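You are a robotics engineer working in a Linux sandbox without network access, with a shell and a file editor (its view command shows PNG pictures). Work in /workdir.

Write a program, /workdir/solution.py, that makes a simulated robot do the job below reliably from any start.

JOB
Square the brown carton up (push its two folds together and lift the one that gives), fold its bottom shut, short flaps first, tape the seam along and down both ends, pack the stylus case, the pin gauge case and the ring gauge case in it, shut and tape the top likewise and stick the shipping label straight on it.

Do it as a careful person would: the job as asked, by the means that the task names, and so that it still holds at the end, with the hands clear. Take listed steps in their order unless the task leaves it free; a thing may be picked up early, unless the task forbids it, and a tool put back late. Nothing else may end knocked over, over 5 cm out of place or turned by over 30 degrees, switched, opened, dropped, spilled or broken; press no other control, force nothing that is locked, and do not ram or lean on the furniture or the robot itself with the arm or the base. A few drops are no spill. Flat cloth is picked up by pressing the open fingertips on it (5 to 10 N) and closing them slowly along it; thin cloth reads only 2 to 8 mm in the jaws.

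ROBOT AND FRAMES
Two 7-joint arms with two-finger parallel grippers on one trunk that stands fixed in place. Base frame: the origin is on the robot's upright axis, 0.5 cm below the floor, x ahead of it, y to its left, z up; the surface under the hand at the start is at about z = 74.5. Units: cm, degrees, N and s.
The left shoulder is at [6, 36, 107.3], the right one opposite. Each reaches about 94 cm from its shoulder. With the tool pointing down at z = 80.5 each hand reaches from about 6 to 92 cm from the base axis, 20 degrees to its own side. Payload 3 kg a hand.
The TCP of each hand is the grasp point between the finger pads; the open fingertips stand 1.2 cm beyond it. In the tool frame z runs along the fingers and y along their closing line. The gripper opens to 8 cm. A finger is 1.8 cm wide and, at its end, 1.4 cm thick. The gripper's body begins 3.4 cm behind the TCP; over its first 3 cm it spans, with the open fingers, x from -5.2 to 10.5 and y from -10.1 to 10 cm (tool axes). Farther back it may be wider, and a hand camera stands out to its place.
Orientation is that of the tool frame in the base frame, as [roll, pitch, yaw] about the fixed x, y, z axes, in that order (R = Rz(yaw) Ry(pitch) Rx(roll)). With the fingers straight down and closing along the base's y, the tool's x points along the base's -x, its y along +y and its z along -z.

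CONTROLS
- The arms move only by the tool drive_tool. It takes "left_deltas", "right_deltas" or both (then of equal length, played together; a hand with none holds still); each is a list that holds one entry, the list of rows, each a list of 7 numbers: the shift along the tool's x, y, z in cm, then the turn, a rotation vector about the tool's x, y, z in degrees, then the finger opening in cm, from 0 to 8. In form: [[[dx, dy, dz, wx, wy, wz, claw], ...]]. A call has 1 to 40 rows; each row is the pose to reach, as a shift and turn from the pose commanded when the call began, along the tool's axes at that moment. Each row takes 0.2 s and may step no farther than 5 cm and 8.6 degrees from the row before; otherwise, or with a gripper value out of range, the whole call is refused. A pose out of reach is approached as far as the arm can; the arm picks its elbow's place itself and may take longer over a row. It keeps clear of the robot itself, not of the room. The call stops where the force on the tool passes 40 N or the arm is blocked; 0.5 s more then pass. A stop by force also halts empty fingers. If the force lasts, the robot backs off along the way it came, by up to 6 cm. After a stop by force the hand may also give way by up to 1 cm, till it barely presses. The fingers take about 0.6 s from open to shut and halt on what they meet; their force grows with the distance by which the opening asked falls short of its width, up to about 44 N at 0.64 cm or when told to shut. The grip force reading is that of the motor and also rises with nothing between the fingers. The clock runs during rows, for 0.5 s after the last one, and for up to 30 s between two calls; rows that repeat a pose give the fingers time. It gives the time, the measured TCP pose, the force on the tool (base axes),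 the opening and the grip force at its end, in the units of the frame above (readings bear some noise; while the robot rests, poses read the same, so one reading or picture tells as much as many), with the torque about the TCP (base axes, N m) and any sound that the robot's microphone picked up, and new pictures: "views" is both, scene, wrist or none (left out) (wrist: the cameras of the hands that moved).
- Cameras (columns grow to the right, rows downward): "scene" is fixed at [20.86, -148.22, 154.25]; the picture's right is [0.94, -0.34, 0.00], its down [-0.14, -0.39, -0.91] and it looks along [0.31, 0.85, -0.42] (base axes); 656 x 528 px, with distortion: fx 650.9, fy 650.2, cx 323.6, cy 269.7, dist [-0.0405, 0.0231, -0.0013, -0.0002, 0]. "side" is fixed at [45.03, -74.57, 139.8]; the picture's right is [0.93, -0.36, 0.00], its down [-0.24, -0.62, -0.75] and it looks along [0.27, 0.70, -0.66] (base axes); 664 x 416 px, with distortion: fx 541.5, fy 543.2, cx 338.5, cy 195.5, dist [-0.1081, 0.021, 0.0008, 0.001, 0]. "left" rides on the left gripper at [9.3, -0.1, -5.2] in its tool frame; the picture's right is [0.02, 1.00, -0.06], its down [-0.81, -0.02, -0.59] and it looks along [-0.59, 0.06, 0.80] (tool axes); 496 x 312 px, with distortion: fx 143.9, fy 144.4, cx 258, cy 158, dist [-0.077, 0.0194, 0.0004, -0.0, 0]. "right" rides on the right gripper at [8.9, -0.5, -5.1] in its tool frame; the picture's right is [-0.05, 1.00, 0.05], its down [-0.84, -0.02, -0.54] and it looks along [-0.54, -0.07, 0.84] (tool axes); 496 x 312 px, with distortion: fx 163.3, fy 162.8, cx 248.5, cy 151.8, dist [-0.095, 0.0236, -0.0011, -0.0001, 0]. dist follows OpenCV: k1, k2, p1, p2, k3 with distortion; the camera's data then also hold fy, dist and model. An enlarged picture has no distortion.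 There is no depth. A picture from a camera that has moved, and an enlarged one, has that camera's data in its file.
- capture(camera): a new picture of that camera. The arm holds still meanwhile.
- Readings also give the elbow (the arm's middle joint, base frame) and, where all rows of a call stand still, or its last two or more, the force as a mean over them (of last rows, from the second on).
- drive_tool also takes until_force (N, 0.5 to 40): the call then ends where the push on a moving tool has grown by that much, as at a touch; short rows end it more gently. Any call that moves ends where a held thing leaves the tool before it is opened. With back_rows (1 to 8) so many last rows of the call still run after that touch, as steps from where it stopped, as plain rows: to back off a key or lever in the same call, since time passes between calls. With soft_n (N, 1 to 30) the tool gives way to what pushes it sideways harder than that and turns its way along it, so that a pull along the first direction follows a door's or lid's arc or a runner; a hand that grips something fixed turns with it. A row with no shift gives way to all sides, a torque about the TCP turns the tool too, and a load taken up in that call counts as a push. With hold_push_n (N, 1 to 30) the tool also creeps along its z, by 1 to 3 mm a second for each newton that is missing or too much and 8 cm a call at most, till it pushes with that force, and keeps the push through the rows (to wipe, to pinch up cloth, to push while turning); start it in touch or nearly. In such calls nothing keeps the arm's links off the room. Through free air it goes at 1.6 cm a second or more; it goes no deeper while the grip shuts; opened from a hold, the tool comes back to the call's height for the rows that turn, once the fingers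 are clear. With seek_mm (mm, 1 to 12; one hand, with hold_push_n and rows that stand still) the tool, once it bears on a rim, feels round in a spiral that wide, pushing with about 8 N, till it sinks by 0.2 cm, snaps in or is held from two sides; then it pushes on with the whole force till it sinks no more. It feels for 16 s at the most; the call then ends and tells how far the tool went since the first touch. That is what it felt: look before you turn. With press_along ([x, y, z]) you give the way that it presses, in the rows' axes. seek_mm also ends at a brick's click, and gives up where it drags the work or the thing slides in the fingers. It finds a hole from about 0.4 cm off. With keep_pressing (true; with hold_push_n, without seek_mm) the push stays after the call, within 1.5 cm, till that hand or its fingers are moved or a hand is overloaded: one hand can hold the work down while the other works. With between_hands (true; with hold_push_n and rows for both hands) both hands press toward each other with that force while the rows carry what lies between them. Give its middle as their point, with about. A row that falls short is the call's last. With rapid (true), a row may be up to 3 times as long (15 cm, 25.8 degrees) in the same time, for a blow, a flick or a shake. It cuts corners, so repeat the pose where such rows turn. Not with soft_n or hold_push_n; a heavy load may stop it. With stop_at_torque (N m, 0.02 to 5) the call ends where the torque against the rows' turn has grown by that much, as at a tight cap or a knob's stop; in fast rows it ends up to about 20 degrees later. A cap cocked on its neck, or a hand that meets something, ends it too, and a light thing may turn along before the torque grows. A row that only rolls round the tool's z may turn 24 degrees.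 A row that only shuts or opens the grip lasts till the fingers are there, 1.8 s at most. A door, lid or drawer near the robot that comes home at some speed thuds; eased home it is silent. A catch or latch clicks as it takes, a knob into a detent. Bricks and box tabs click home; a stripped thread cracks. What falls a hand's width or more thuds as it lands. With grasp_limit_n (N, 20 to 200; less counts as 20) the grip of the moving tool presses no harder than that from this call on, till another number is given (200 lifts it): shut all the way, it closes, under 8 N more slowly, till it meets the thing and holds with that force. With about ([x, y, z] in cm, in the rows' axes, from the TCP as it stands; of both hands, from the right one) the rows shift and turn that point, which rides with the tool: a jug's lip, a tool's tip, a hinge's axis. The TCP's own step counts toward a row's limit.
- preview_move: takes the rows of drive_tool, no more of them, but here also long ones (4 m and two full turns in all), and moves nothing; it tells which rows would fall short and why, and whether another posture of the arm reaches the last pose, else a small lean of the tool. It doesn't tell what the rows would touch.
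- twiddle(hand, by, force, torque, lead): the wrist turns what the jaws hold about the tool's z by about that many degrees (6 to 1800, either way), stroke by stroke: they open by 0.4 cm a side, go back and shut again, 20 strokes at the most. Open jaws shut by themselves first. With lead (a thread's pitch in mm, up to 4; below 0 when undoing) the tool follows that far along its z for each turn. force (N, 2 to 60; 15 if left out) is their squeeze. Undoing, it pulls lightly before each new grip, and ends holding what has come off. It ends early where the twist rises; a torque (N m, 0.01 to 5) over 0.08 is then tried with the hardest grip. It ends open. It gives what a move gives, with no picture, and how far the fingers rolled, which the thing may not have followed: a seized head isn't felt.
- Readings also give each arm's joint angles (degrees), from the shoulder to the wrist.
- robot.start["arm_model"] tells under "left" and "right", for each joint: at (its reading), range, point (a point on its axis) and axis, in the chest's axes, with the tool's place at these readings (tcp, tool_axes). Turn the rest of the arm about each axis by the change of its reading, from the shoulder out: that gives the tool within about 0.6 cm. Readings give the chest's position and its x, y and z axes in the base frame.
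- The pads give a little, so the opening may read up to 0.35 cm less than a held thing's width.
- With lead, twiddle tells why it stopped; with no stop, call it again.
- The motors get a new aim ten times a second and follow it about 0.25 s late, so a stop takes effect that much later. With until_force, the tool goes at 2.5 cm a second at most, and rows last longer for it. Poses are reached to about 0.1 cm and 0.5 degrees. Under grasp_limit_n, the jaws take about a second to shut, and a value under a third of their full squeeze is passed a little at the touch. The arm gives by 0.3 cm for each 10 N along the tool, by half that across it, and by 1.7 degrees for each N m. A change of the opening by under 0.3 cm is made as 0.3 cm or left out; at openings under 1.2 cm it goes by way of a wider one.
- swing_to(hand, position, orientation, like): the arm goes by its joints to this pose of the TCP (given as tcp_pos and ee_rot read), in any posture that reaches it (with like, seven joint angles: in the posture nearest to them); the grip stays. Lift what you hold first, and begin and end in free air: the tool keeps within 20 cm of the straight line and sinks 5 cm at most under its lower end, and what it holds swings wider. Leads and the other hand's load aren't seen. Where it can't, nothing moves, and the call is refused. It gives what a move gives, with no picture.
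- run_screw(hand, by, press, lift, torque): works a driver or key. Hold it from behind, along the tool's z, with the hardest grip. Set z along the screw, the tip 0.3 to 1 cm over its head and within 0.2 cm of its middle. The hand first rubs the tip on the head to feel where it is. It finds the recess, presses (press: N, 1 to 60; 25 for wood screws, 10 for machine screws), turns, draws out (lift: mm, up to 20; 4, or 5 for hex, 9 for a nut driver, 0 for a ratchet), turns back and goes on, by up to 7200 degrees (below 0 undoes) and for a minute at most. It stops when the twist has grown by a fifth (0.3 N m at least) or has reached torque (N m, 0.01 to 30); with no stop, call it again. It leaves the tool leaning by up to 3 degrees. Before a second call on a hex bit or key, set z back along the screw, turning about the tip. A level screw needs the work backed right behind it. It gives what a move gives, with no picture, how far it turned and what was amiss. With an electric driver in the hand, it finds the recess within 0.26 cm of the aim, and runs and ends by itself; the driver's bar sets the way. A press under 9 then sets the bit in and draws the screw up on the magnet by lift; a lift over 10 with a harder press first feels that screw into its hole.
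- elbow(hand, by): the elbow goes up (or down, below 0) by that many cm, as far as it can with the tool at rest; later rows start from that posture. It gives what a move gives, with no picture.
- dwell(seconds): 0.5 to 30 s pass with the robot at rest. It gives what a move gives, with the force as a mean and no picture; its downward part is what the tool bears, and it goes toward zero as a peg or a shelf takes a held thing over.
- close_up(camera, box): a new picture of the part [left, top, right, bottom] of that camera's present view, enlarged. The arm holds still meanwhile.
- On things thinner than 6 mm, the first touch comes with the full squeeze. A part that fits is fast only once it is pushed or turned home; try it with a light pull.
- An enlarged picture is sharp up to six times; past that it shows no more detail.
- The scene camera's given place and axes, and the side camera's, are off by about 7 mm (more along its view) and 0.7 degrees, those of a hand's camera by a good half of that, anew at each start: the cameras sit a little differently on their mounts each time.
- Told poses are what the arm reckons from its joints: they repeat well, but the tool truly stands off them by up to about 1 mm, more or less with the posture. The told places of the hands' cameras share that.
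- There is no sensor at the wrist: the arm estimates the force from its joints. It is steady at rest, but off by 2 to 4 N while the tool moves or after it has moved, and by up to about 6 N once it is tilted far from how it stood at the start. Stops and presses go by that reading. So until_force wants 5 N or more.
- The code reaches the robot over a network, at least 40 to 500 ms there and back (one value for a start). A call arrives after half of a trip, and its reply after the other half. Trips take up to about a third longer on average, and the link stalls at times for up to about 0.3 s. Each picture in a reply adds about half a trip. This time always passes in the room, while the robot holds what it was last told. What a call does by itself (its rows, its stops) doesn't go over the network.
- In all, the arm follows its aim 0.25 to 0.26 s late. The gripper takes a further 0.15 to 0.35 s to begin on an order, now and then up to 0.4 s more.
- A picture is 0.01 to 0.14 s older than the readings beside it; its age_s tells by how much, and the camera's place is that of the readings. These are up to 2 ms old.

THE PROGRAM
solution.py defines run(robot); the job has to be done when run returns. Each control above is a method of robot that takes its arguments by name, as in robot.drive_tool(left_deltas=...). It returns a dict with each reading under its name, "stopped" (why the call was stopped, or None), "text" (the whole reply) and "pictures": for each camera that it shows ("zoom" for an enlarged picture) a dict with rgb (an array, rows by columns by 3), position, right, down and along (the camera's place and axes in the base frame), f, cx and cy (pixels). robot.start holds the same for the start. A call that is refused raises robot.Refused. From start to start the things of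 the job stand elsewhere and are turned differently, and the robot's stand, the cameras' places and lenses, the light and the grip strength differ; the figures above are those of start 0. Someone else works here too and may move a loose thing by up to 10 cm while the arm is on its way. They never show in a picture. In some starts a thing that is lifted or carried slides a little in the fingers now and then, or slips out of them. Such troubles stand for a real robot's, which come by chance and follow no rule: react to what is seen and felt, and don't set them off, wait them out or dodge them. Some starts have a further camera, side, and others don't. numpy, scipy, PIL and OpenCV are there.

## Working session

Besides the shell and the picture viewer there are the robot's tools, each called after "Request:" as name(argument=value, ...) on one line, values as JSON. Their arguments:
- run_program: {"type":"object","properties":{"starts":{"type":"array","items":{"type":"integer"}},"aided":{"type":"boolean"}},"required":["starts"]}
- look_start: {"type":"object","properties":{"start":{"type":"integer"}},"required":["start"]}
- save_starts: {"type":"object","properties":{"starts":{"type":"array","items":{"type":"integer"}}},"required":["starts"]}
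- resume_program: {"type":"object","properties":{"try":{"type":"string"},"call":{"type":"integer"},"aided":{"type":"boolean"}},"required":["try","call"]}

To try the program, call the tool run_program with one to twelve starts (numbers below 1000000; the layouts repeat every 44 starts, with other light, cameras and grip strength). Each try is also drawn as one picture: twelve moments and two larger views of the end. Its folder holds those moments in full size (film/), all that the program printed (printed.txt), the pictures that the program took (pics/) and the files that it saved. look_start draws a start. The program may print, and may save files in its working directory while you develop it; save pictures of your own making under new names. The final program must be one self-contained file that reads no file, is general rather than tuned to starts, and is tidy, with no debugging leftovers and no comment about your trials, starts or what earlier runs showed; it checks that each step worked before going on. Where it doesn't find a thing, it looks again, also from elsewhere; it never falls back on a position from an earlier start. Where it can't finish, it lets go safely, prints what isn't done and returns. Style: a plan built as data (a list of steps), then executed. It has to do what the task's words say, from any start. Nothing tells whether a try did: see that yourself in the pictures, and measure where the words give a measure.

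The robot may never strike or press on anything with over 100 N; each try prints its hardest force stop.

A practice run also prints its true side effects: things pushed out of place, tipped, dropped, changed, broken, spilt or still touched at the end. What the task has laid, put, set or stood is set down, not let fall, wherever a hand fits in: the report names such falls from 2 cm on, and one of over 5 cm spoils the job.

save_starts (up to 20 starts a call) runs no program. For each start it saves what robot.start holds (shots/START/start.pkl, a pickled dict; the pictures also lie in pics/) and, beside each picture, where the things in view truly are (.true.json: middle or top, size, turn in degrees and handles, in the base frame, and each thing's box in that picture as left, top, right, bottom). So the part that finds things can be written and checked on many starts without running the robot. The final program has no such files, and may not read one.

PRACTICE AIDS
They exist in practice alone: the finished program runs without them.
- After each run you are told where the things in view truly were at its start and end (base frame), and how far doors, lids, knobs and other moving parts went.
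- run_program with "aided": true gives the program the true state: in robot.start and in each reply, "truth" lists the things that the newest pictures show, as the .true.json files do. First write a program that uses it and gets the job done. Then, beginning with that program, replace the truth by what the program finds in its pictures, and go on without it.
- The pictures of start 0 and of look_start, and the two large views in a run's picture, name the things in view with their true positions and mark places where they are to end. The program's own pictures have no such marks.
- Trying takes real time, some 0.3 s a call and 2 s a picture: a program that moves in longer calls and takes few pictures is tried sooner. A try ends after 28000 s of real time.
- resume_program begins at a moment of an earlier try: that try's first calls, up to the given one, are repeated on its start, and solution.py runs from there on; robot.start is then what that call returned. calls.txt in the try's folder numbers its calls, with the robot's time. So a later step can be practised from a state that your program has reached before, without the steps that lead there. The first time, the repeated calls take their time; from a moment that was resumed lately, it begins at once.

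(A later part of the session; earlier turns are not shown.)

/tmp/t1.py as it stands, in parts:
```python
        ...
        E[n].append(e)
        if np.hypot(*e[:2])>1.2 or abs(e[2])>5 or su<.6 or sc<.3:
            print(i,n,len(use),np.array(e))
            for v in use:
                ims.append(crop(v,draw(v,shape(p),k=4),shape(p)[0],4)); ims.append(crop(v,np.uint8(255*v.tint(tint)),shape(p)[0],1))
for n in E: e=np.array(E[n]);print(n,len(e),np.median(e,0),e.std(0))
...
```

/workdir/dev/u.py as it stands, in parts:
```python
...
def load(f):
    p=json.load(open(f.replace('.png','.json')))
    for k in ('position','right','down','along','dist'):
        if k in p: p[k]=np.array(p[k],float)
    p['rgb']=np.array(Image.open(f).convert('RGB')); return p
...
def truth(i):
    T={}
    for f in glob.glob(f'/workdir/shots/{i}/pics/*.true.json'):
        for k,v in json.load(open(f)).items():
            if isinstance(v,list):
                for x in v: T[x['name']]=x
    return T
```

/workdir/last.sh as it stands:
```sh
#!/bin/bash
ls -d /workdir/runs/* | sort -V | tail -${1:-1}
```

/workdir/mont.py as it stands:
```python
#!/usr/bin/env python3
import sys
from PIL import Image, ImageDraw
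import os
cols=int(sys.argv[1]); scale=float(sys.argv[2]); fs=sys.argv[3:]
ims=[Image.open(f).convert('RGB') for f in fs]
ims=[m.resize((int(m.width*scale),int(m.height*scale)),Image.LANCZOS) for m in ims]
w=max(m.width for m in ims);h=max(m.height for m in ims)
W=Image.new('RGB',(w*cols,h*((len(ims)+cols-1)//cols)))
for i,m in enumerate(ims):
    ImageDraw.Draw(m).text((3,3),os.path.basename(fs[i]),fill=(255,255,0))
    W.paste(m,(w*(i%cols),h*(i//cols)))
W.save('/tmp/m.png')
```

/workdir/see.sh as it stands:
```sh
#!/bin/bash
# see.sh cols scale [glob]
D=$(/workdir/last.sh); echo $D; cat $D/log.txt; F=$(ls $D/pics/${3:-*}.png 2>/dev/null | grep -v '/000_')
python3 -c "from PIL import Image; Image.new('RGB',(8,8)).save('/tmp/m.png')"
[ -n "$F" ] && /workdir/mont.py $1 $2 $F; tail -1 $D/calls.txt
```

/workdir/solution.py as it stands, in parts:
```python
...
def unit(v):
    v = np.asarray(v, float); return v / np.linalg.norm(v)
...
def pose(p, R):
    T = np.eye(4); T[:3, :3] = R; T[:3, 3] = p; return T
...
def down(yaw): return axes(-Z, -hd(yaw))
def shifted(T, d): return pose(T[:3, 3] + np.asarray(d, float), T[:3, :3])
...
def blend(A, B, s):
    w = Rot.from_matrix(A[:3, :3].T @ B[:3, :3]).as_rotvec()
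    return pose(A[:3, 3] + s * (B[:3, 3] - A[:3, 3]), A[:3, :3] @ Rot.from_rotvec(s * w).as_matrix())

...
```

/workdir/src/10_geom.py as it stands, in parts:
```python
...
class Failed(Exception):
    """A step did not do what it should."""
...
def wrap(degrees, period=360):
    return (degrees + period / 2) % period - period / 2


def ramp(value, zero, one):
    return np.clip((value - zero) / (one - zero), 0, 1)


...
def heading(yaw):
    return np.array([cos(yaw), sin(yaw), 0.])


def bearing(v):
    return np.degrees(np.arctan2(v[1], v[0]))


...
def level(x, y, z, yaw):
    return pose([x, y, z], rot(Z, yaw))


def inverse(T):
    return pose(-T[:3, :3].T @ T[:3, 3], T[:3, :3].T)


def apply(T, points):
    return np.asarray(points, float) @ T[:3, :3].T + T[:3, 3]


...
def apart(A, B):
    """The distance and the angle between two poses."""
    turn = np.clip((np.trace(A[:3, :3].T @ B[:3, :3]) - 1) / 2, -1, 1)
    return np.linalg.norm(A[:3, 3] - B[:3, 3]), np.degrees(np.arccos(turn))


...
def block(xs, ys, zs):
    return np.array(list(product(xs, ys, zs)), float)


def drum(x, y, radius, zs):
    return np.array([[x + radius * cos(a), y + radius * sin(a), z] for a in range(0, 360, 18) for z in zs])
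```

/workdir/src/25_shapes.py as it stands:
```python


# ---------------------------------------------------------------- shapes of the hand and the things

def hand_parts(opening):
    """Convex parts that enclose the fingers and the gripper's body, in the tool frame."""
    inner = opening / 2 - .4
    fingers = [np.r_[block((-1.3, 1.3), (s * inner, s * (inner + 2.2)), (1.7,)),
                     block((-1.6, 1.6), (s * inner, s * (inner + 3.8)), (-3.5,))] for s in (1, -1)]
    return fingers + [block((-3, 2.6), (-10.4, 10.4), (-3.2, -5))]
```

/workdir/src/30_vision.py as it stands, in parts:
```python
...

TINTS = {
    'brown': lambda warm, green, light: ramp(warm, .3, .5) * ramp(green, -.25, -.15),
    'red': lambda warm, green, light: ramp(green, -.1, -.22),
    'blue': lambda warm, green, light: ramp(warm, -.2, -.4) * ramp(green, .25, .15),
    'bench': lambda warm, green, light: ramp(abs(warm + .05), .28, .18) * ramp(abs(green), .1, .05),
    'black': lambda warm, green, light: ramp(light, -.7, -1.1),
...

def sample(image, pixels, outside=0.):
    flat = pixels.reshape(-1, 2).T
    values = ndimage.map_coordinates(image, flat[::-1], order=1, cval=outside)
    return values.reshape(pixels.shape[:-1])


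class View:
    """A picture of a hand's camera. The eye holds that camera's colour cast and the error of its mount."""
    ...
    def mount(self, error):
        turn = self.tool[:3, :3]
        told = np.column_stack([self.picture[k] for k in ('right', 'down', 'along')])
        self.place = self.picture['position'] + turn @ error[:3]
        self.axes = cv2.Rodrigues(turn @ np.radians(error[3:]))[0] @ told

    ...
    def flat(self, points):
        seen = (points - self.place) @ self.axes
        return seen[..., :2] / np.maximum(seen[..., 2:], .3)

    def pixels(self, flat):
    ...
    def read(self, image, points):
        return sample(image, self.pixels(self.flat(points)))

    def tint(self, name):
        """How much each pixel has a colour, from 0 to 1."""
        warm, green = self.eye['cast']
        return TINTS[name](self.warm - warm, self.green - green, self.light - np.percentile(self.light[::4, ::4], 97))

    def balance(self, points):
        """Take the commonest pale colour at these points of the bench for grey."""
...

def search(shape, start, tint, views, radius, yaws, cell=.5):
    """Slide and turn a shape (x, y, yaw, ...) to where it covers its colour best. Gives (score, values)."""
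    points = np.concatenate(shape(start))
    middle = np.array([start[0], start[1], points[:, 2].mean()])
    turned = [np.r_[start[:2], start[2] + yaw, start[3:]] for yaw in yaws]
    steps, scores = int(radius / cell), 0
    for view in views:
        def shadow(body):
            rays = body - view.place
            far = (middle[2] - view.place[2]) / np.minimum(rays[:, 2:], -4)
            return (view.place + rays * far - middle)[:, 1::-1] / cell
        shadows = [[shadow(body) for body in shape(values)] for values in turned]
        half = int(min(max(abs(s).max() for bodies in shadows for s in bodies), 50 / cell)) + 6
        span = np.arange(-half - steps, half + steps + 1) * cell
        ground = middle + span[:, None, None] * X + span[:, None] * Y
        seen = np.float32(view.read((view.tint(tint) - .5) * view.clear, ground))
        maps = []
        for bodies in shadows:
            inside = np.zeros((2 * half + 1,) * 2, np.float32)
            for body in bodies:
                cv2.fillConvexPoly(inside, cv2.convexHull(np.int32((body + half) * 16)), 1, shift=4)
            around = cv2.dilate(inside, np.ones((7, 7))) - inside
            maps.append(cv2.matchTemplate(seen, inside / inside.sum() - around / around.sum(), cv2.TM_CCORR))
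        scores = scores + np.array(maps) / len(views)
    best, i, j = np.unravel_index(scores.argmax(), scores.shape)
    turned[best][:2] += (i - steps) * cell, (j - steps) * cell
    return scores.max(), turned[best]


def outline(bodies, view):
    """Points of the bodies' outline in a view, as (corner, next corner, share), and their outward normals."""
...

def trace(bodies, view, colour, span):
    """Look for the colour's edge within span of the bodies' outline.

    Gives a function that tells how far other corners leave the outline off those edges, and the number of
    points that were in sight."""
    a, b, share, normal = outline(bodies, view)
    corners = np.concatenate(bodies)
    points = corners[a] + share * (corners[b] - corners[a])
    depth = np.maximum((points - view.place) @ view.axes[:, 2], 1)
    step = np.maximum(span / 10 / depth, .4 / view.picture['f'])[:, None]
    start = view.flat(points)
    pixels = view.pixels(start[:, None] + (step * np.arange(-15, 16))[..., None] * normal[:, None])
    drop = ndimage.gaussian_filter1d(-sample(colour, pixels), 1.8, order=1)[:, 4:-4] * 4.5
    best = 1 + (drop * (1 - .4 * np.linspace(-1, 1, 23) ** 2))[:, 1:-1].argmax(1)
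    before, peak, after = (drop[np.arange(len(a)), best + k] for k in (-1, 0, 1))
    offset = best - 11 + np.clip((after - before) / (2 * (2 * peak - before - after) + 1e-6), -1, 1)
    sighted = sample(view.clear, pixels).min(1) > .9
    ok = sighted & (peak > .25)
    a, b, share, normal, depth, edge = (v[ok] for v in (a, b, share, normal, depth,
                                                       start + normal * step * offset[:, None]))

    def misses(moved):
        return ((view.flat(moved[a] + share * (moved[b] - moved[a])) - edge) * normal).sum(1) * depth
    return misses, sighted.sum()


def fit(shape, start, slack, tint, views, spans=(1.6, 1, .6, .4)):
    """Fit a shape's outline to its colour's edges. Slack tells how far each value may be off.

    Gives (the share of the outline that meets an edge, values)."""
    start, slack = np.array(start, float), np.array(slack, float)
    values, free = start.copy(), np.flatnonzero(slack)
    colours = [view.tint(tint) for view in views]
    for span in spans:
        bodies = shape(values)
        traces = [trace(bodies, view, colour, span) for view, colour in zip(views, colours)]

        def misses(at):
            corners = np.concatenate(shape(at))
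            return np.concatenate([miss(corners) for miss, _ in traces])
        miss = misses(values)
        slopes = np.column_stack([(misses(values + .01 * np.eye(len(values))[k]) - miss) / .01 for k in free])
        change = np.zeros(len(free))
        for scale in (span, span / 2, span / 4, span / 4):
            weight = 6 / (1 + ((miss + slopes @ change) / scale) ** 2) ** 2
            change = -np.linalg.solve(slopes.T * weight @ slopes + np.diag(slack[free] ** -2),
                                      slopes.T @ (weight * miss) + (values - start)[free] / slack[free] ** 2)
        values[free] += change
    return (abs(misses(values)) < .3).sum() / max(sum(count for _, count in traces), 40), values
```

View /tmp/m.png

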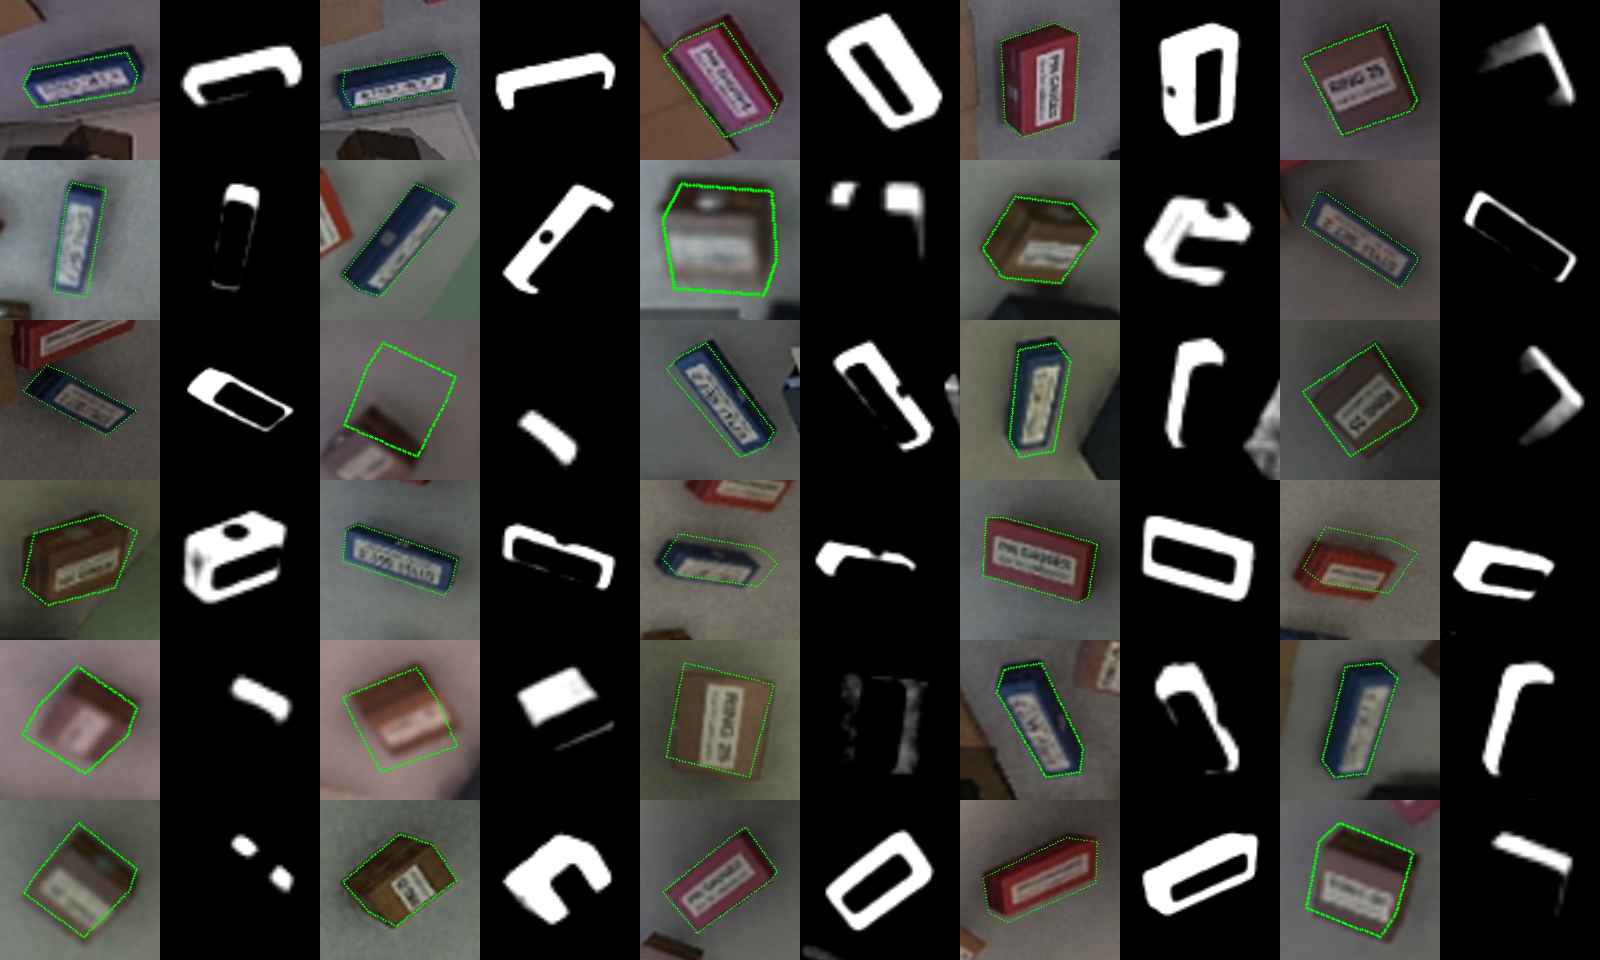

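```bash
cd /workdir && python3 - <<'E'
import re
f='src/30_vision.py';s=open(f).read()
a=s.index('TINTS = {');b=s.index('def sample')
s=s[:a]+'''# For each colour: how much a pixel has it, and what grows toward it at an edge (warmth, green, light).
COLOURS = {
    'card': (lambda warm, green, light: ramp(warm, .3, .5) * ramp(green, -.25, -.15), (1, 0, 0)),
    'brown': (lambda warm, green, light: ramp(warm - 2 * green, .25, .5) * ramp(green, -.3, -.2), (1, -2.5, -.8)),
    'red': (lambda warm, green, light: ramp(green, -.1, -.22), (0, -2.5, 0)),
    'blue': (lambda warm, green, light: ramp(warm, -.2, -.4) * ramp(green, .25, .15), (-1.2, 0, -.6)),
    'black': (lambda warm, green, light: ramp(light, -.8, -1.2) * ramp(abs(warm + .1), .6, .4), (0, 0, -.8)),
    'white': (lambda warm, green, light: ramp(light, -.9, -.5), (0, 0, .8)),
    'bench': (lambda warm, green, light: ramp(abs(warm + .05), .25, .17) * ramp(abs(green), .1, .05)
              * ramp(light, -1.3, -1), None),
}


'''+s[b:]
s=s.replace('''        return TINTS[name](self.warm - warm, self.green - green, self.light - np.percentile(self.light[::4, ::4], 97))
''','''        bright = np.percentile(self.light[::4, ::4], 97)
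        return COLOURS[name][0](self.warm - warm, self.green - green, self.light - bright)

    def contrast(self, name):
        return np.dstack([self.warm, self.green, self.light]) @ np.float32(COLOURS[name][1])
''')
s=s.replace('''        seen = np.float32(view.read((view.tint(tint) - .5) * view.clear, ground))
''','''        pixels = view.pixels(view.flat(ground))
        edges = slope(sample(view.contrast(colour), pixels))
        edges /= np.hypot(np.linalg.norm(edges, axis=2, keepdims=True), .07)
        seen = np.dstack([sample(view.tint(colour), pixels) - .5, edges])
        seen = np.float32(seen * ndimage.minimum_filter(sample(view.clear, pixels), 7)[..., None])
''')
s=s.replace('''            maps.append(cv2.matchTemplate(seen, inside / inside.sum() - around / around.sum(), cv2.TM_CCORR))
''','''            rim = slope(inside)
            pattern = np.dstack([inside / inside.sum() - around / around.sum(), rim / np.linalg.norm(rim, axis=2).sum()])
            maps.append(cv2.matchTemplate(seen, pattern, cv2.TM_CCORR) / 2)
''')
s=s.replace('''def search(shape, start, tint, views''','''def slope(image):
    return np.dstack([ndimage.gaussian_filter(image, .8, order=order) for order in ((0, 1), (1, 0))])


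def search(shape, start, colour, views''')
s=s.replace('''def trace(bodies, view, colour, span):
    """Look for the colour's edge within span of the bodies' outline.''','''def trace(bodies, view, contrast, span):
    """Look for edges within span of the bodies' outline.''')
s=s.replace('''-sample(colour, pixels), 1.8, order=1)[:, 4:-4] * 4.5
    best = 1 + (drop * (1 - .4 * np.linspace(-1, 1, 23) ** 2))[:, 1:-1].argmax(1)
''','''-sample(contrast, pixels), 1.8, order=1)[:, 4:-4] * 4.5
    crest = (drop[:, 1:-1] >= drop[:, :-2]) & (drop[:, 1:-1] > drop[:, 2:])
    worth = crest * np.tanh(drop[:, 1:-1] / .4) * (1 - .4 * np.linspace(-1, 1, 21) ** 2)
    best = 1 + worth.argmax(1)
''')
s=s.replace('ok = sighted & (peak > .25)','ok = sighted & (worth.max(1) > .25)')
s=s.replace('def fit(shape, start, slack, tint, views','def fit(shape, start, slack, colour, views')
s=s.replace('colours = [view.tint(tint) for view in views]','contrasts = [view.contrast(colour) for view in views]')
s=s.replace('trace(bodies, view, colour, span) for view, colour in zip(views, colours)','trace(bodies, view, contrast, span) for view, contrast in zip(views, contrasts)')
open(f,'w').write(s)
E
sed -i 's/or su<.6 or sc<.3/or su<.5 or sc<.3/; s/np.uint8(255\*v.tint(tint))/np.uint8(255*ramp(v.contrast(tint)-np.median(v.contrast(tint)),-.5,1.5))/' /tmp/t1.py; python3 /tmp/t1.py; cat runs/047_start3/pics/002_left.json
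```

```text
5 stylus case 2 [-0.46 -0.47  2.72  1.04  0.41  0.45]
15 ring gauge case 2 [ 0.03  8.05 -3.1   1.02  0.44  0.53]
21 pin gauge case 2 [ 0.26  0.28 -5.73  1.    0.62  0.45]
23 stylus case 1 [ 0.63 -1.5   0.18  1.01  0.6   0.93]
27 ring gauge case 2 [ 0.41 -0.39 -0.51  0.96  0.6   0.45]
36 stylus case 1 [-1.1  -0.54  0.    0.96  0.5   0.55]
37 stylus case 2 [-0.06  0.77  9.99  1.    0.48  0.36]
37 pin gauge case 2 [-0.36  0.98  5.29  1.02  0.53  0.38]
38 ring gauge case 2 [-0.18 -0.56 -4.73  0.97  0.53  0.4 ]
stylus case 36 [-0.07 -0.2   0.    0.97  0.5   0.73] [0.38 0.46 2.14 0.02 0.07 0.18]
pin gauge case 37 [-0.03 -0.27 -0.17  0.96  0.66  0.84] [0.35 0.4  1.5  0.02 0.07 0.17]
ring gauge case 38 [-0.08 -0.12 -0.27  0.97  0.58  0.79] [0.35 1.39 1.5  0.03 0.06 0.16]
5.309365272521973
{"position": [31.38, 23.51, 122.71], "right": [-0.0939, 0.9955, -0.0115], "down": [0.8074, 0.0829, 0.5841], "along": [0.5825, 0.0456, -0.8116], "f": 150.3, "cx": 241.0, "cy": 151.9, "fy": 150.4, "dist": [-0.0781, 0.0242, 0.0, -0.0003, 0], "model": "radial", "age_s": 0.052}
```

View /tmp/m.png

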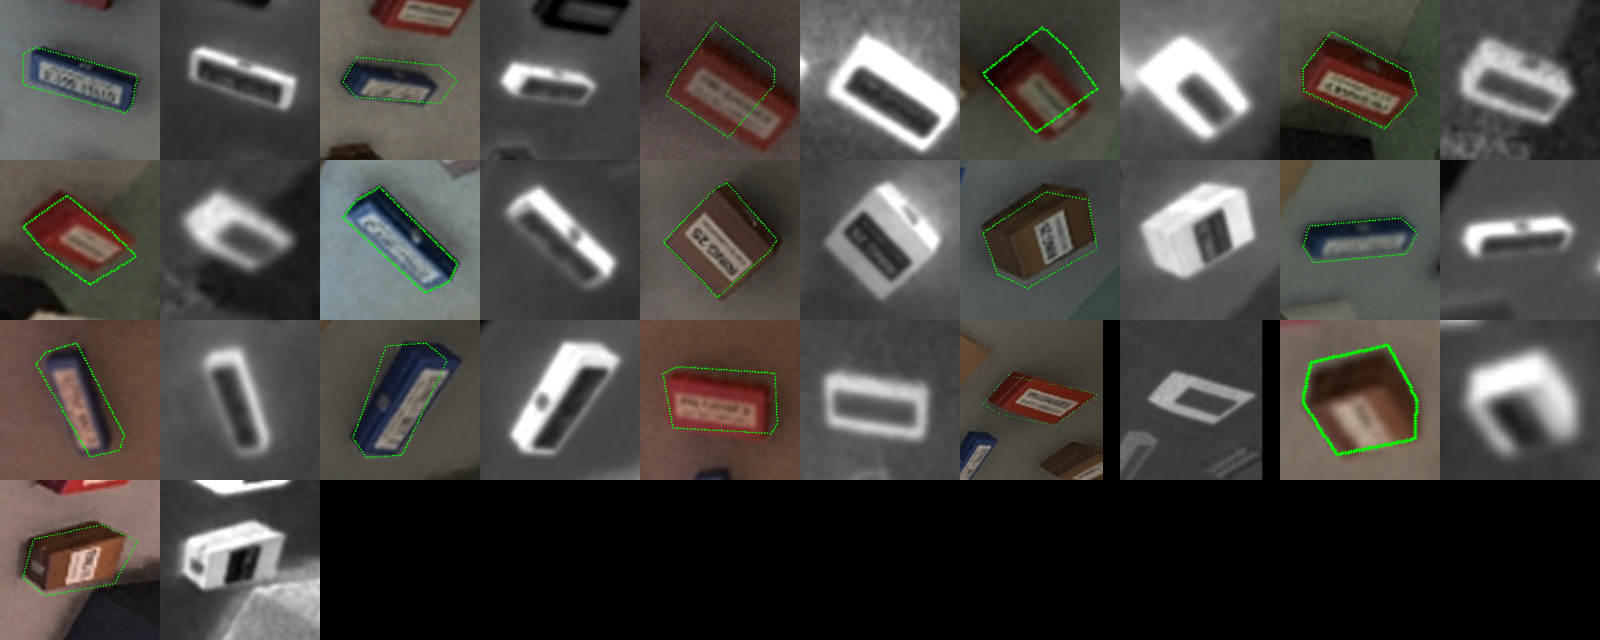

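```bash
cd /workdir && cat > src/20_rig.py <<'E'


# ---------------------------------------------------------------- the robot

FINGERTIP = 1.2
POSTURE = [0., 0., 0., 120., 0., 60., 0.]


def stretch(hand, tools):
    """How far the wrist is from the shoulder, for one tool pose or many."""
    along = tools[..., :3, 2]
    arm = tools[..., :3, 3] - 20.7 * along - [6, 36 * SIDE[hand], 107.3]
    return np.hypot((arm * along).sum(-1), np.linalg.norm(np.cross(arm, along), axis=-1) - 8.8)


def rows(start, way):
    """A list of (pose, opening) as the rows that the robot takes."""
    steps = [(inverse(start) @ T, opening) for T, opening in way]
    return [[[float(v) for v in (*D[:3, 3], *Rotation.from_matrix(D[:3, :3]).as_rotvec(degrees=True), opening)]
             for D, opening in steps]]


class Rig:
    """The two hands and their cameras, driven by poses."""

    def __init__(self, robot):
        self.robot, self.reading = robot, robot.start
        self.aim = {hand: self.tool(hand) for hand in HANDS}
        self.claw = {hand: 8. for hand in HANDS}
        self.eyes = {hand: {'mount': np.zeros(6)} for hand in HANDS}

    def tool(self, hand):
        turn = Rotation.from_euler('xyz', self.reading[hand + '_ee_rot'], degrees=True)
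        return pose(self.reading[hand + '_tcp_pos'], turn.as_matrix())

    def force(self, hand):
        return np.array(self.reading[hand + '_contact_force'])

    def opening(self, hand):
        return self.reading[hand + '_finger_gap']

    def call(self, control, **arguments):
        try:
            reply = getattr(self.robot, control)(**arguments)
        except self.robot.Refused as refusal:
            raise Failed(f'{control} was refused: {refusal}') from None
        if 'left_tcp_pos' in reply:
            self.reading = reply
        return reply

    def move(self, ways, speed=20, spin=42, **options):
        """Lead the hands in step through their stations, each a pose or (pose, opening).

        Speed is in cm/s and spin in degrees/s. Tells whether a touch that was asked for ended the move."""
        ways = {hand: way if isinstance(way, list) else [way] for hand, way in ways.items()}
        paths = {hand: [(self.aim[hand], self.claw[hand])] for hand in ways}
        for k in range(max(map(len, ways.values()))):
            legs = {}
            for hand, way in ways.items():
                start, opening = paths[hand][-1]
                goal = way[min(k, len(way) - 1)]
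                legs[hand] = (start, *goal) if isinstance(goal, tuple) else (start, goal, opening)
            seconds = max(np.divide(apart(start, goal), (speed, spin)).max() for start, goal, _ in legs.values())
            count = max(int(np.ceil(seconds / .2)), 1)
            for hand, (start, goal, opening) in legs.items():
                paths[hand] += [(blend(start, goal, (n + 1) / count), opening) for n in range(count)]
        paths = {hand: path[1:] for hand, path in paths.items()}
        while all(paths.values()):
            count = min([40] + [k for hand, path in paths.items() for k, (T, _) in enumerate(path[:40])
                                if apart(self.aim[hand], T)[1] > 165])
            if self.drive({hand: path[:count] for hand, path in paths.items()}, options):
                return True
            paths = {hand: path[count:] for hand, path in paths.items()}
        return False

    def drive(self, paths, options):
        deltas = {hand + '_deltas': rows(self.aim[hand], path) for hand, path in paths.items()}
        reply = self.call('drive_tool', **deltas, **options)
        stopped, short = reply['stopped'], False
        for hand, path in paths.items():
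            self.aim[hand], self.claw[hand] = path[-1]
            distance, angle = apart(self.aim[hand], self.tool(hand))
            beyond = f'{hand} hand out of reach' in reply['text']
            short |= beyond and (distance > 1.2 or angle > 6)
            if stopped or (distance > .35 or angle > 1.5) and (beyond or np.linalg.norm(self.force(hand)) < 4):
                self.aim[hand] = self.tool(hand)
        if stopped and 'as was asked' not in stopped:
            raise Failed(stopped)
        if short and not stopped:
            raise Failed('a pose is out of reach')
        return bool(stopped)

    def shift(self, hand, by, speed=20, **options):
        return self.move({hand: shifted(self.aim[hand], by)}, speed, **options)

    def grip(self, hand, opening, **options):
        self.move({hand: [(self.aim[hand], opening)] * 3}, **options)
        return self.opening(hand)

    def swing(self, hand, T):
        """Go to a pose by the joints, into the arm's easiest posture."""
        self.call('swing_to', hand=hand, position=T[:3, 3].tolist(), like=POSTURE,
                  orientation=Rotation.from_matrix(T[:3, :3]).as_euler('xyz', degrees=True).tolist())
        self.aim[hand] = self.tool(hand)

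    def look(self, hand, at=None):
        """A picture of a hand's camera, enlarged round some points if they are given."""
        eye, tool = self.eyes[hand], self.tool(hand)
        if at is None:
            picture = self.call('capture', camera=hand)['pictures'][hand]
            eye['last'] = View(picture, self.tool(hand), self.opening(hand), eye)
            return eye['last']
        last = eye['last']
        pixels = last.pixels(last.flat(apply(last.tool @ inverse(tool), at)))
        size = np.array(last.clear.shape[::-1])
        half = size * np.clip((np.ptp(pixels, axis=0) / size).max() * .75, 1 / 12, 1 / 2)
        middle = np.clip((pixels.min(0) + pixels.max(0)) / 2, half, size - half)
        box = np.r_[middle - half, middle + half].round().astype(int).tolist()
        return View(self.call('close_up', camera=hand, box=box)['pictures']['zoom'], tool, self.opening(hand), eye)
E
cat >> src/25_shapes.py <<'E'


def flat_carton(values):
    """The flat carton. Its x runs from the fold that stays to the fold that gives."""
    x, y, yaw, z, length, breadth, width = values
    a, b, rise = length / 2, breadth / 2, .035 * width
    lower = block((-a + .3, a - width - .3), (-b, b), (0, .4))
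    upper = block((width - a + .3, a - .3), (-b, b), (rise + .4, rise + .8))
    slant = np.r_[block((.3,), (.45 - b, b - .45), (0, .4)), block((width - .3,), (.45 - b, b - .45), (rise, rise + .4))]
    return [apply(level(x, y, z, yaw), part) for part in (lower, upper, slant + [-a, 0, .4], slant + [a - width, 0, 0])]


def rigid(*parts):
    """A shape with the values x, y, yaw, z and scale."""
    return lambda values: [apply(level(*values[[0, 1, 3, 2]]), part * values[4]) for part in parts]


def case(length, width, height):
    return rigid(block((-length / 2, length / 2), (-width / 2, width / 2), (0, height)))


Kind = namedtuple('Kind', 'shape colour symmetry')
CASE_SIZES = {'stylus case': (10.6, 3.1, 2.55), 'pin gauge case': (8.2, 4.35, 2.9), 'ring gauge case': (5.2, 5.2, 3.1)}
KINDS = {
    'tape gun': Kind(rigid(block((-6, 6.8), (-1.1, 1.1), (1.4, 4.4)), drum(12.8, 2.7, 3.7, (5.4,))), 'red', 360),
    'label feeder': Kind(case(11.8, 11.8, 7.4), 'black', 90),
    'pin gauge case': Kind(case(*CASE_SIZES['pin gauge case']), 'red', 180),
    'stylus case': Kind(case(*CASE_SIZES['stylus case']), 'blue', 180),
    'ring gauge case': Kind(case(*CASE_SIZES['ring gauge case']), 'brown', 90),
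}
E
cat > src/40_find.py <<'E'


# ---------------------------------------------------------------- finding things

AREA = np.stack(np.meshgrid(np.arange(10., 115), np.arange(-100., 80), [0.], indexing='ij'), -1)[:, :, 0]


def overhead(views, colour, z):
    """How much each cm of the area has a colour at a height, in the views that show it."""
    weights = [view.read(view.clear, AREA + z * Z) for view in views]
    tints = [view.read(view.tint(colour), AREA + z * Z) for view in views]
    return np.min([np.where(w > .5, t, 1) for t, w in zip(tints, weights)], 0) * (np.max(weights, 0) > .5)


def find_flat_carton(views, known=None):
    """The values of the flat carton, with its sizes unless they are known."""
    values = np.array([0, 0, 0, 74.5, 33.5, 24.5, 14.3]) if known is None else known.copy()
    card = ndimage.uniform_filter(overhead(views, 'card', values[3]), 17)
    values[:2] = AREA[np.unravel_index(card.argmax(), card.shape)][:2]
    _, values = search(flat_carton, values, 'card', views, 9, range(-90, 90, 6), cell=1)
    slack = [3, 3, 10] + ([1.5, 3, 3, 0] if known is None else [0] * 4)
    support, values = fit(flat_carton, values, slack, 'card', views, (3.5, 2.5, 1.6, 1, .6))
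    if card.max() < .7 or support < .2:
        raise Failed('the flat carton is not to be seen')
    return values


def read_slots(views, values):
    """The dark slots between the flaps tell the carton's width, and which fold is which."""
    x, y, yaw, z, length, breadth, _ = values
    along = np.arange(-6, 6, .05)
    across = np.r_[np.linspace(1, 5.5, 20) - breadth / 2, breadth / 2 - np.linspace(1, 5.5, 20)]
    points = apply(level(x, y, z + 1, yaw), block(along, across, (0,))).reshape(len(along), -1, 3)
    light = sum(view.read(view.light, points).mean(1) for view in views)
    dip = ndimage.gaussian_filter1d(light, 4) - ndimage.gaussian_filter1d(light, 20)
    slot = along[np.where(abs(abs(along) - 2.7) < 2, dip, 0).argmin()]
    return np.array([x, y, wrap(yaw + 180 * (slot > 0)), z, length, breadth, length / 2 - abs(slot)])


def calibrate(views, values):
    """Fit the flat carton and the mounts of both cameras to the same pictures."""
    eyes = list({id(view.eye): view.eye for view in views}.values())

    def shape(all_values):
        for eye, error in zip(eyes, all_values[7:].reshape(-1, 6)):
            eye['mount'] = error.copy()
        for view in views:
            view.mount(view.eye['mount'])
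        return flat_carton(all_values[:7])
    start = np.r_[values, np.zeros(6 * len(eyes))]
    slack = [9, 9, 20, 0, 9, 9, 0] + [.8] * 6 * len(eyes)
    support, fitted = fit(shape, start, slack, 'card', views, (2, 1.4, 1, .6, .5, .4))
    shape(fitted)
    return support, fitted[:7]
E
cat > dev/dbg.py <<'E'


# ================= development layer
import pickle, base64, traceback, time
np.set_printoptions(precision=2, suppress=True, linewidth=200)
def log(*a):
    with open('log.txt', 'a') as f: print(*a, file=f)
DBG = {'n': 0, 'truth': {}, 'fresh': {}, 'views': []}
_call, _drive, _look = Rig.call, Rig.drive, Rig.look
def call(self, control, **kw):
    DBG['n'] += 1
    r = _call(self, control, **kw)
    if r.get('truth'):
        DBG['fresh'] = {t['name']: t for t in r['truth']}; DBG['truth'].update(DBG['fresh'])
    if control == 'swing_to': log(f"#{DBG['n']} t={r['t']} swing", kw['hand'], np.array(r[kw['hand'] + '_joint angles']).round())
    return r
def drive(self, paths, options):
    try: return _drive(self, paths, options)
    finally:
        r = self.reading; msg = f"#{DBG['n']} t={r['t']}"
        for h, p in paths.items():
            e = apart(p[-1][0], self.tool(h))
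            msg += f" {h[0]}:{self.tool(h)[:3,3].round(1)} e={e[0]:.2f} F={self.force(h).round()} g={self.opening(h):.1f}"
        skip = ('stops so far', 't:', 'left_', 'right_', 'chest', 'truth')
        extra = ' | '.join(l for l in r['text'].split('\n') if l and not l.startswith(skip) and 'joints allow' not in l)
        log(' '.join(msg.replace('. ', ' ').replace('.]', ']').split()), angles(), 'TOUCH' if 'as was asked' in extra else extra[:220])
def angles():
    return ' '.join(f"{''.join(w[0] for w in n[13:].split()[:2])}={t['now']:.0f}" for n, t in sorted(DBG['fresh'].items()) if 'now' in t and n.startswith('brown') and abs(t['now']) > 1.6 and n[13:] not in ('back wall',))
def look(self, hand, at=None):
    v = _look(self, hand, at); v.n = DBG['n']
    DBG['views'].append((DBG['n'], hand, v.picture, v.tool, self.opening(hand), dict(DBG['fresh'])))
    return v
Rig.call, Rig.drive, Rig.look = call, drive, look
E
cat > dev/c1.py <<'E'
def run(robot):
  try:
    g = Rig(robot)
    home = {h: pose([40, 24 * SIDE[h], 118], down(0)) for h in HANDS}
    g.move({h: (home[h], 0) for h in HANDS})
    vs = [g.look(h) for h in HANDS]
    for v in vs: v.balance(block(range(40, 85), range(-70, 20), (74.5,)))
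    p = find_flat_carton(vs); log(p)
    c = p[[0, 1, 3]]
    def over(h, yaw):
        T = pose(c + 20 * Z - 6 * heading(yaw), down(yaw))
        while stretch(h, T) > 64: T = shifted(T, unit(([6, 36 * SIDE[h], 0] - c) * [1, 1, 0]))
        return T
    g.move({LEFT: pose([40, 45, 112], down(0)), RIGHT: (over(RIGHT, -30), 8)}); g.look(RIGHT)
    g.move({RIGHT: over(RIGHT, 70)}); g.look(RIGHT)
    g.move({RIGHT: pose(c + 5 * Z, down(20))})
    g.shift(RIGHT, -5 * Z, 1.5, until_force=7); z0 = g.tool(RIGHT)[2, 3]
    g.shift(RIGHT, -.3 * Z); z1 = g.tool(RIGHT)[2, 3]
    log('touch', z0 - 1.2 - DBG['truth']['brown carton']['foot_top_z'][0], z1 - 1.2 - DBG['truth']['brown carton']['foot_top_z'][0])
    g.move({RIGHT: [shifted(g.aim[RIGHT], 12 * Z), pose([40, -55, 112], down(0))]})
    y = bearing(c - [6, 36, 0])
    for d in (30, -30): g.move({LEFT: (over(LEFT, y + d), 8)}); g.look(LEFT)
    g.move({LEFT: home[LEFT], RIGHT: home[RIGHT]})
    for n, r in (('shipping label', 7), ('red tape gun', 13)):
        for h in HANDS: g.look(h, DBG['truth'][n]['centre'] + block((-r, r), (-r, r), (0,)))
    DBG['z'] = z1
  except Exception: log(traceback.format_exc())
  pickle.dump(DBG, open('data.pkl', 'wb'))
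E
cat > /tmp/t2.py <<'E'
exec(open('/workdir/dev/off.py').read())
ims=[]
for i in (3,10,24,26,39):
    vs=[View(u.load(f'/workdir/runs/047_start{i}/pics/00{k}_{h}.png'),pose([40,24*SIDE[h],118],down(0)),0,{'mount':np.zeros(6)}) for k,h in ((2,LEFT),(3,RIGHT))]
    for v in vs: v.balance(block(range(40, 85), range(-70, 20), (74.5,)))
    p=read_slots(vs,find_flat_carton(vs));T=u.truth(i);print(p,T['brown carton']['yaw'],T['brown carton']['foot_top_z'],T['brown carton']['size'],T['brown carton inside']['size'])
E
python3 /tmp/t2.py; cat src/*.py dev/dbg.py dev/c1.py > solution.py
```

```text
[ 55.17  -1.98 114.68  74.45  33.14  23.72  13.52] 116.0 [74.3, 74.6] [19.2, 9.5, 0.4] [18.1, 13.0]Traceback (most recent call last):
  File "/tmp/t2.py", line 6, in <module>
    p=read_slots(vs,find_flat_carton(vs));T=u.truth(i);print(p,T['brown carton']['yaw'],T['brown carton']['foot_top_z'],T['brown carton']['size'],T['brown carton inside']['size'])
                                                               ~^^^^^^^^^^^^^^^^
KeyError: 'brown carton'
```

Request:
run_program(starts=[0], aided=true)

```text
start 0: the program ran to its end; ended at 29 s after 18 calls; force stops 0; side effects: none; picture: runs/048_start0/film.png
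truly, at the start (base frame, cm): brown carton middle [69.4, -16.6, 74.6], turned -71.0 degrees; stylus case middle [83.3, -0.6, 75.8], turned 105.0 degrees; brown carton inside top [65.4, -18.0, 81.5], turned -71.0 degrees; pin gauge case middle [67.5, -1.1, 76.1], turned 20.0 degrees; ring gauge case middle [55.2, 7.1, 76.2], turned 108.0 degrees; shipping label middle [76.4, 17.5, 82.0], turned -68.0 degrees; brown carton back bottom flap middle [66.0, -32.0, 75.5], turned to 0.0 degrees (shut 90.0, open 0.0); brown carton front bottom flap middle [61.6, -19.3, 74.6], turned to 0.0 degrees (shut 90.0, open 0.0); brown carton right bottom flap middle [67.6, -35.2, 74.9], turned to -0.0 degrees (shut 90.0, open 0.0); brown carton left bottom flap middle [60.8, -15.8, 75.3], turned to 0.0 degrees (shut 90.0, open 0.0); brown carton back wall middle [73.8, -29.2, 75.5], turned to 178.0 degrees (shut 90.0, open 0.0); brown carton right wall middle [75.0, -32.7, 74.9], turned to 2.0 degrees (shut 90.0, open 0.0); brown carton left wall middle [68.2, -13.2, 75.3], turned to 2.0 degrees (shut 90.0, open 0.0); brown carton back top flap middle [81.6, -26.5, 75.5], turned to 0.0 degrees (shut 90.0, open 0.0); yellow lead plug middle [59.7, 33.8, 75.2], turned 175.0 degrees; label feeder middle [78.8, 18.5, 78.2], turned -68.0 degrees
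truly, at the end (base frame, cm): brown carton middle [69.4, -16.6, 74.6], turned -71.0 degrees; stylus case middle [83.3, -0.6, 75.8], turned 105.0 degrees; brown carton inside top [65.4, -18.0, 81.5], turned -71.0 degrees; pin gauge case middle [67.5, -1.1, 76.1], turned 20.0 degrees; ring gauge case middle [55.2, 7.1, 76.2], turned 108.0 degrees; shipping label middle [76.4, 17.5, 82.0], turned -68.0 degrees
truly, parts that move: brown carton back bottom flap turns from 90 (shut) to 0 (open) degrees: 0 at the start, 0 to 0 on the way, 0 at the end; brown carton front bottom flap turns from 90 (shut) to 0 (open) degrees: 0 at the start, 0 to 0 on the way, 0 at the end; brown carton right bottom flap turns from 90 (shut) to 0 (open) degrees: -0 at the start, -0 to -0 on the way, -0 at the end; brown carton left bottom flap turns from 90 (shut) to 0 (open) degrees: 0 at the start, 0 to 0 on the way, 0 at the end; brown carton back wall turns from 90 (shut) to 0 (open) degrees: 178 at the start, 178 to 178 on the way, 178 at the end; brown carton right wall turns from 90 (shut) to 0 (open) degrees: 2 at the start, 2 to 2 on the way, 2 at the end; brown carton left wall turns from 90 (shut) to 0 (open) degrees: 2 at the start, 2 to 2 on the way, 2 at the end; brown carton back top flap turns from 90 (shut) to 0 (open) degrees: 0 at the start, 0 to 0 on the way, 0 at the end
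```

```bash
cd /workdir && ./see.sh 3 1
```

```text
/workdir/runs/048_start0
#1 t=2.1 l:[ 40 24.1 117.9] e=0.10 F=[ 2 0 -3] g=0.0 r:[ 40 -24.1 118 ] e=0.09 F=[ 1 1 -0] g=0.0  
[ 72.15 -23.17 -71.57  73.24  34.52  22.69  14.3 ]
#4 t=5.5 l:[ 39.9 45.1 112 ] e=0.17 F=[ 0 1 -1] g=0.0 r:[ 66.9 -20.1 93.3] e=0.08 F=[ 2 -0 2] g=8.0 lw=2 rw=2 
#6 t=8.9 r:[ 70.1 -28.8 93.3] e=0.08 F=[0 1 1] g=8.0 lw=2 rw=2 
#8 t=11.1 r:[ 72.2 -23.2 78.3] e=0.09 F=[-0 -1 -0] g=8.0 lw=2 rw=2 
#9 t=13.2 r:[ 72.2 -23.1 77 ] e=3.72 F=[-1 0 0] g=8.0 lw=2 rw=2 TOUCH
#10 t=14.1 r:[ 72.2 -23.1 77 ] e=0.29 F=[-1 -1 5] g=8.0 lw=2 rw=2 
touch 1.259999999999991 1.25
#11 t=18.1 r:[ 39.7 -54.9 111.9] e=0.34 F=[ 1 -1 0] g=8.0  
#12 t=22.1 l:[ 57.3 -13.9 93.4] e=0.14 F=[ 2 1 -2] g=8.0 lw=2 rw=2 
#14 t=24.8 l:[61.3 -9.5 93.4] e=0.15 F=[-0 0 -2] g=8.0 lw=2 rw=2 
#16 t=28.2 l:[ 39.9 23.9 118 ] e=0.14 F=[ 2 1 -1] g=8.0 r:[ 39.9 -24 117.9] e=0.16 F=[2 0 0] g=8.0  
Traceback (most recent call last):
  File "solution.py", line 586, in run
    for h in HANDS: g.look(h, DBG['truth'][n]['centre'] + block((-r, r), (-r, r), (0,)))
                              ~~~~~~~~~~~~^^^
KeyError: 'red tape gun'

18 28.7 s close_up
```

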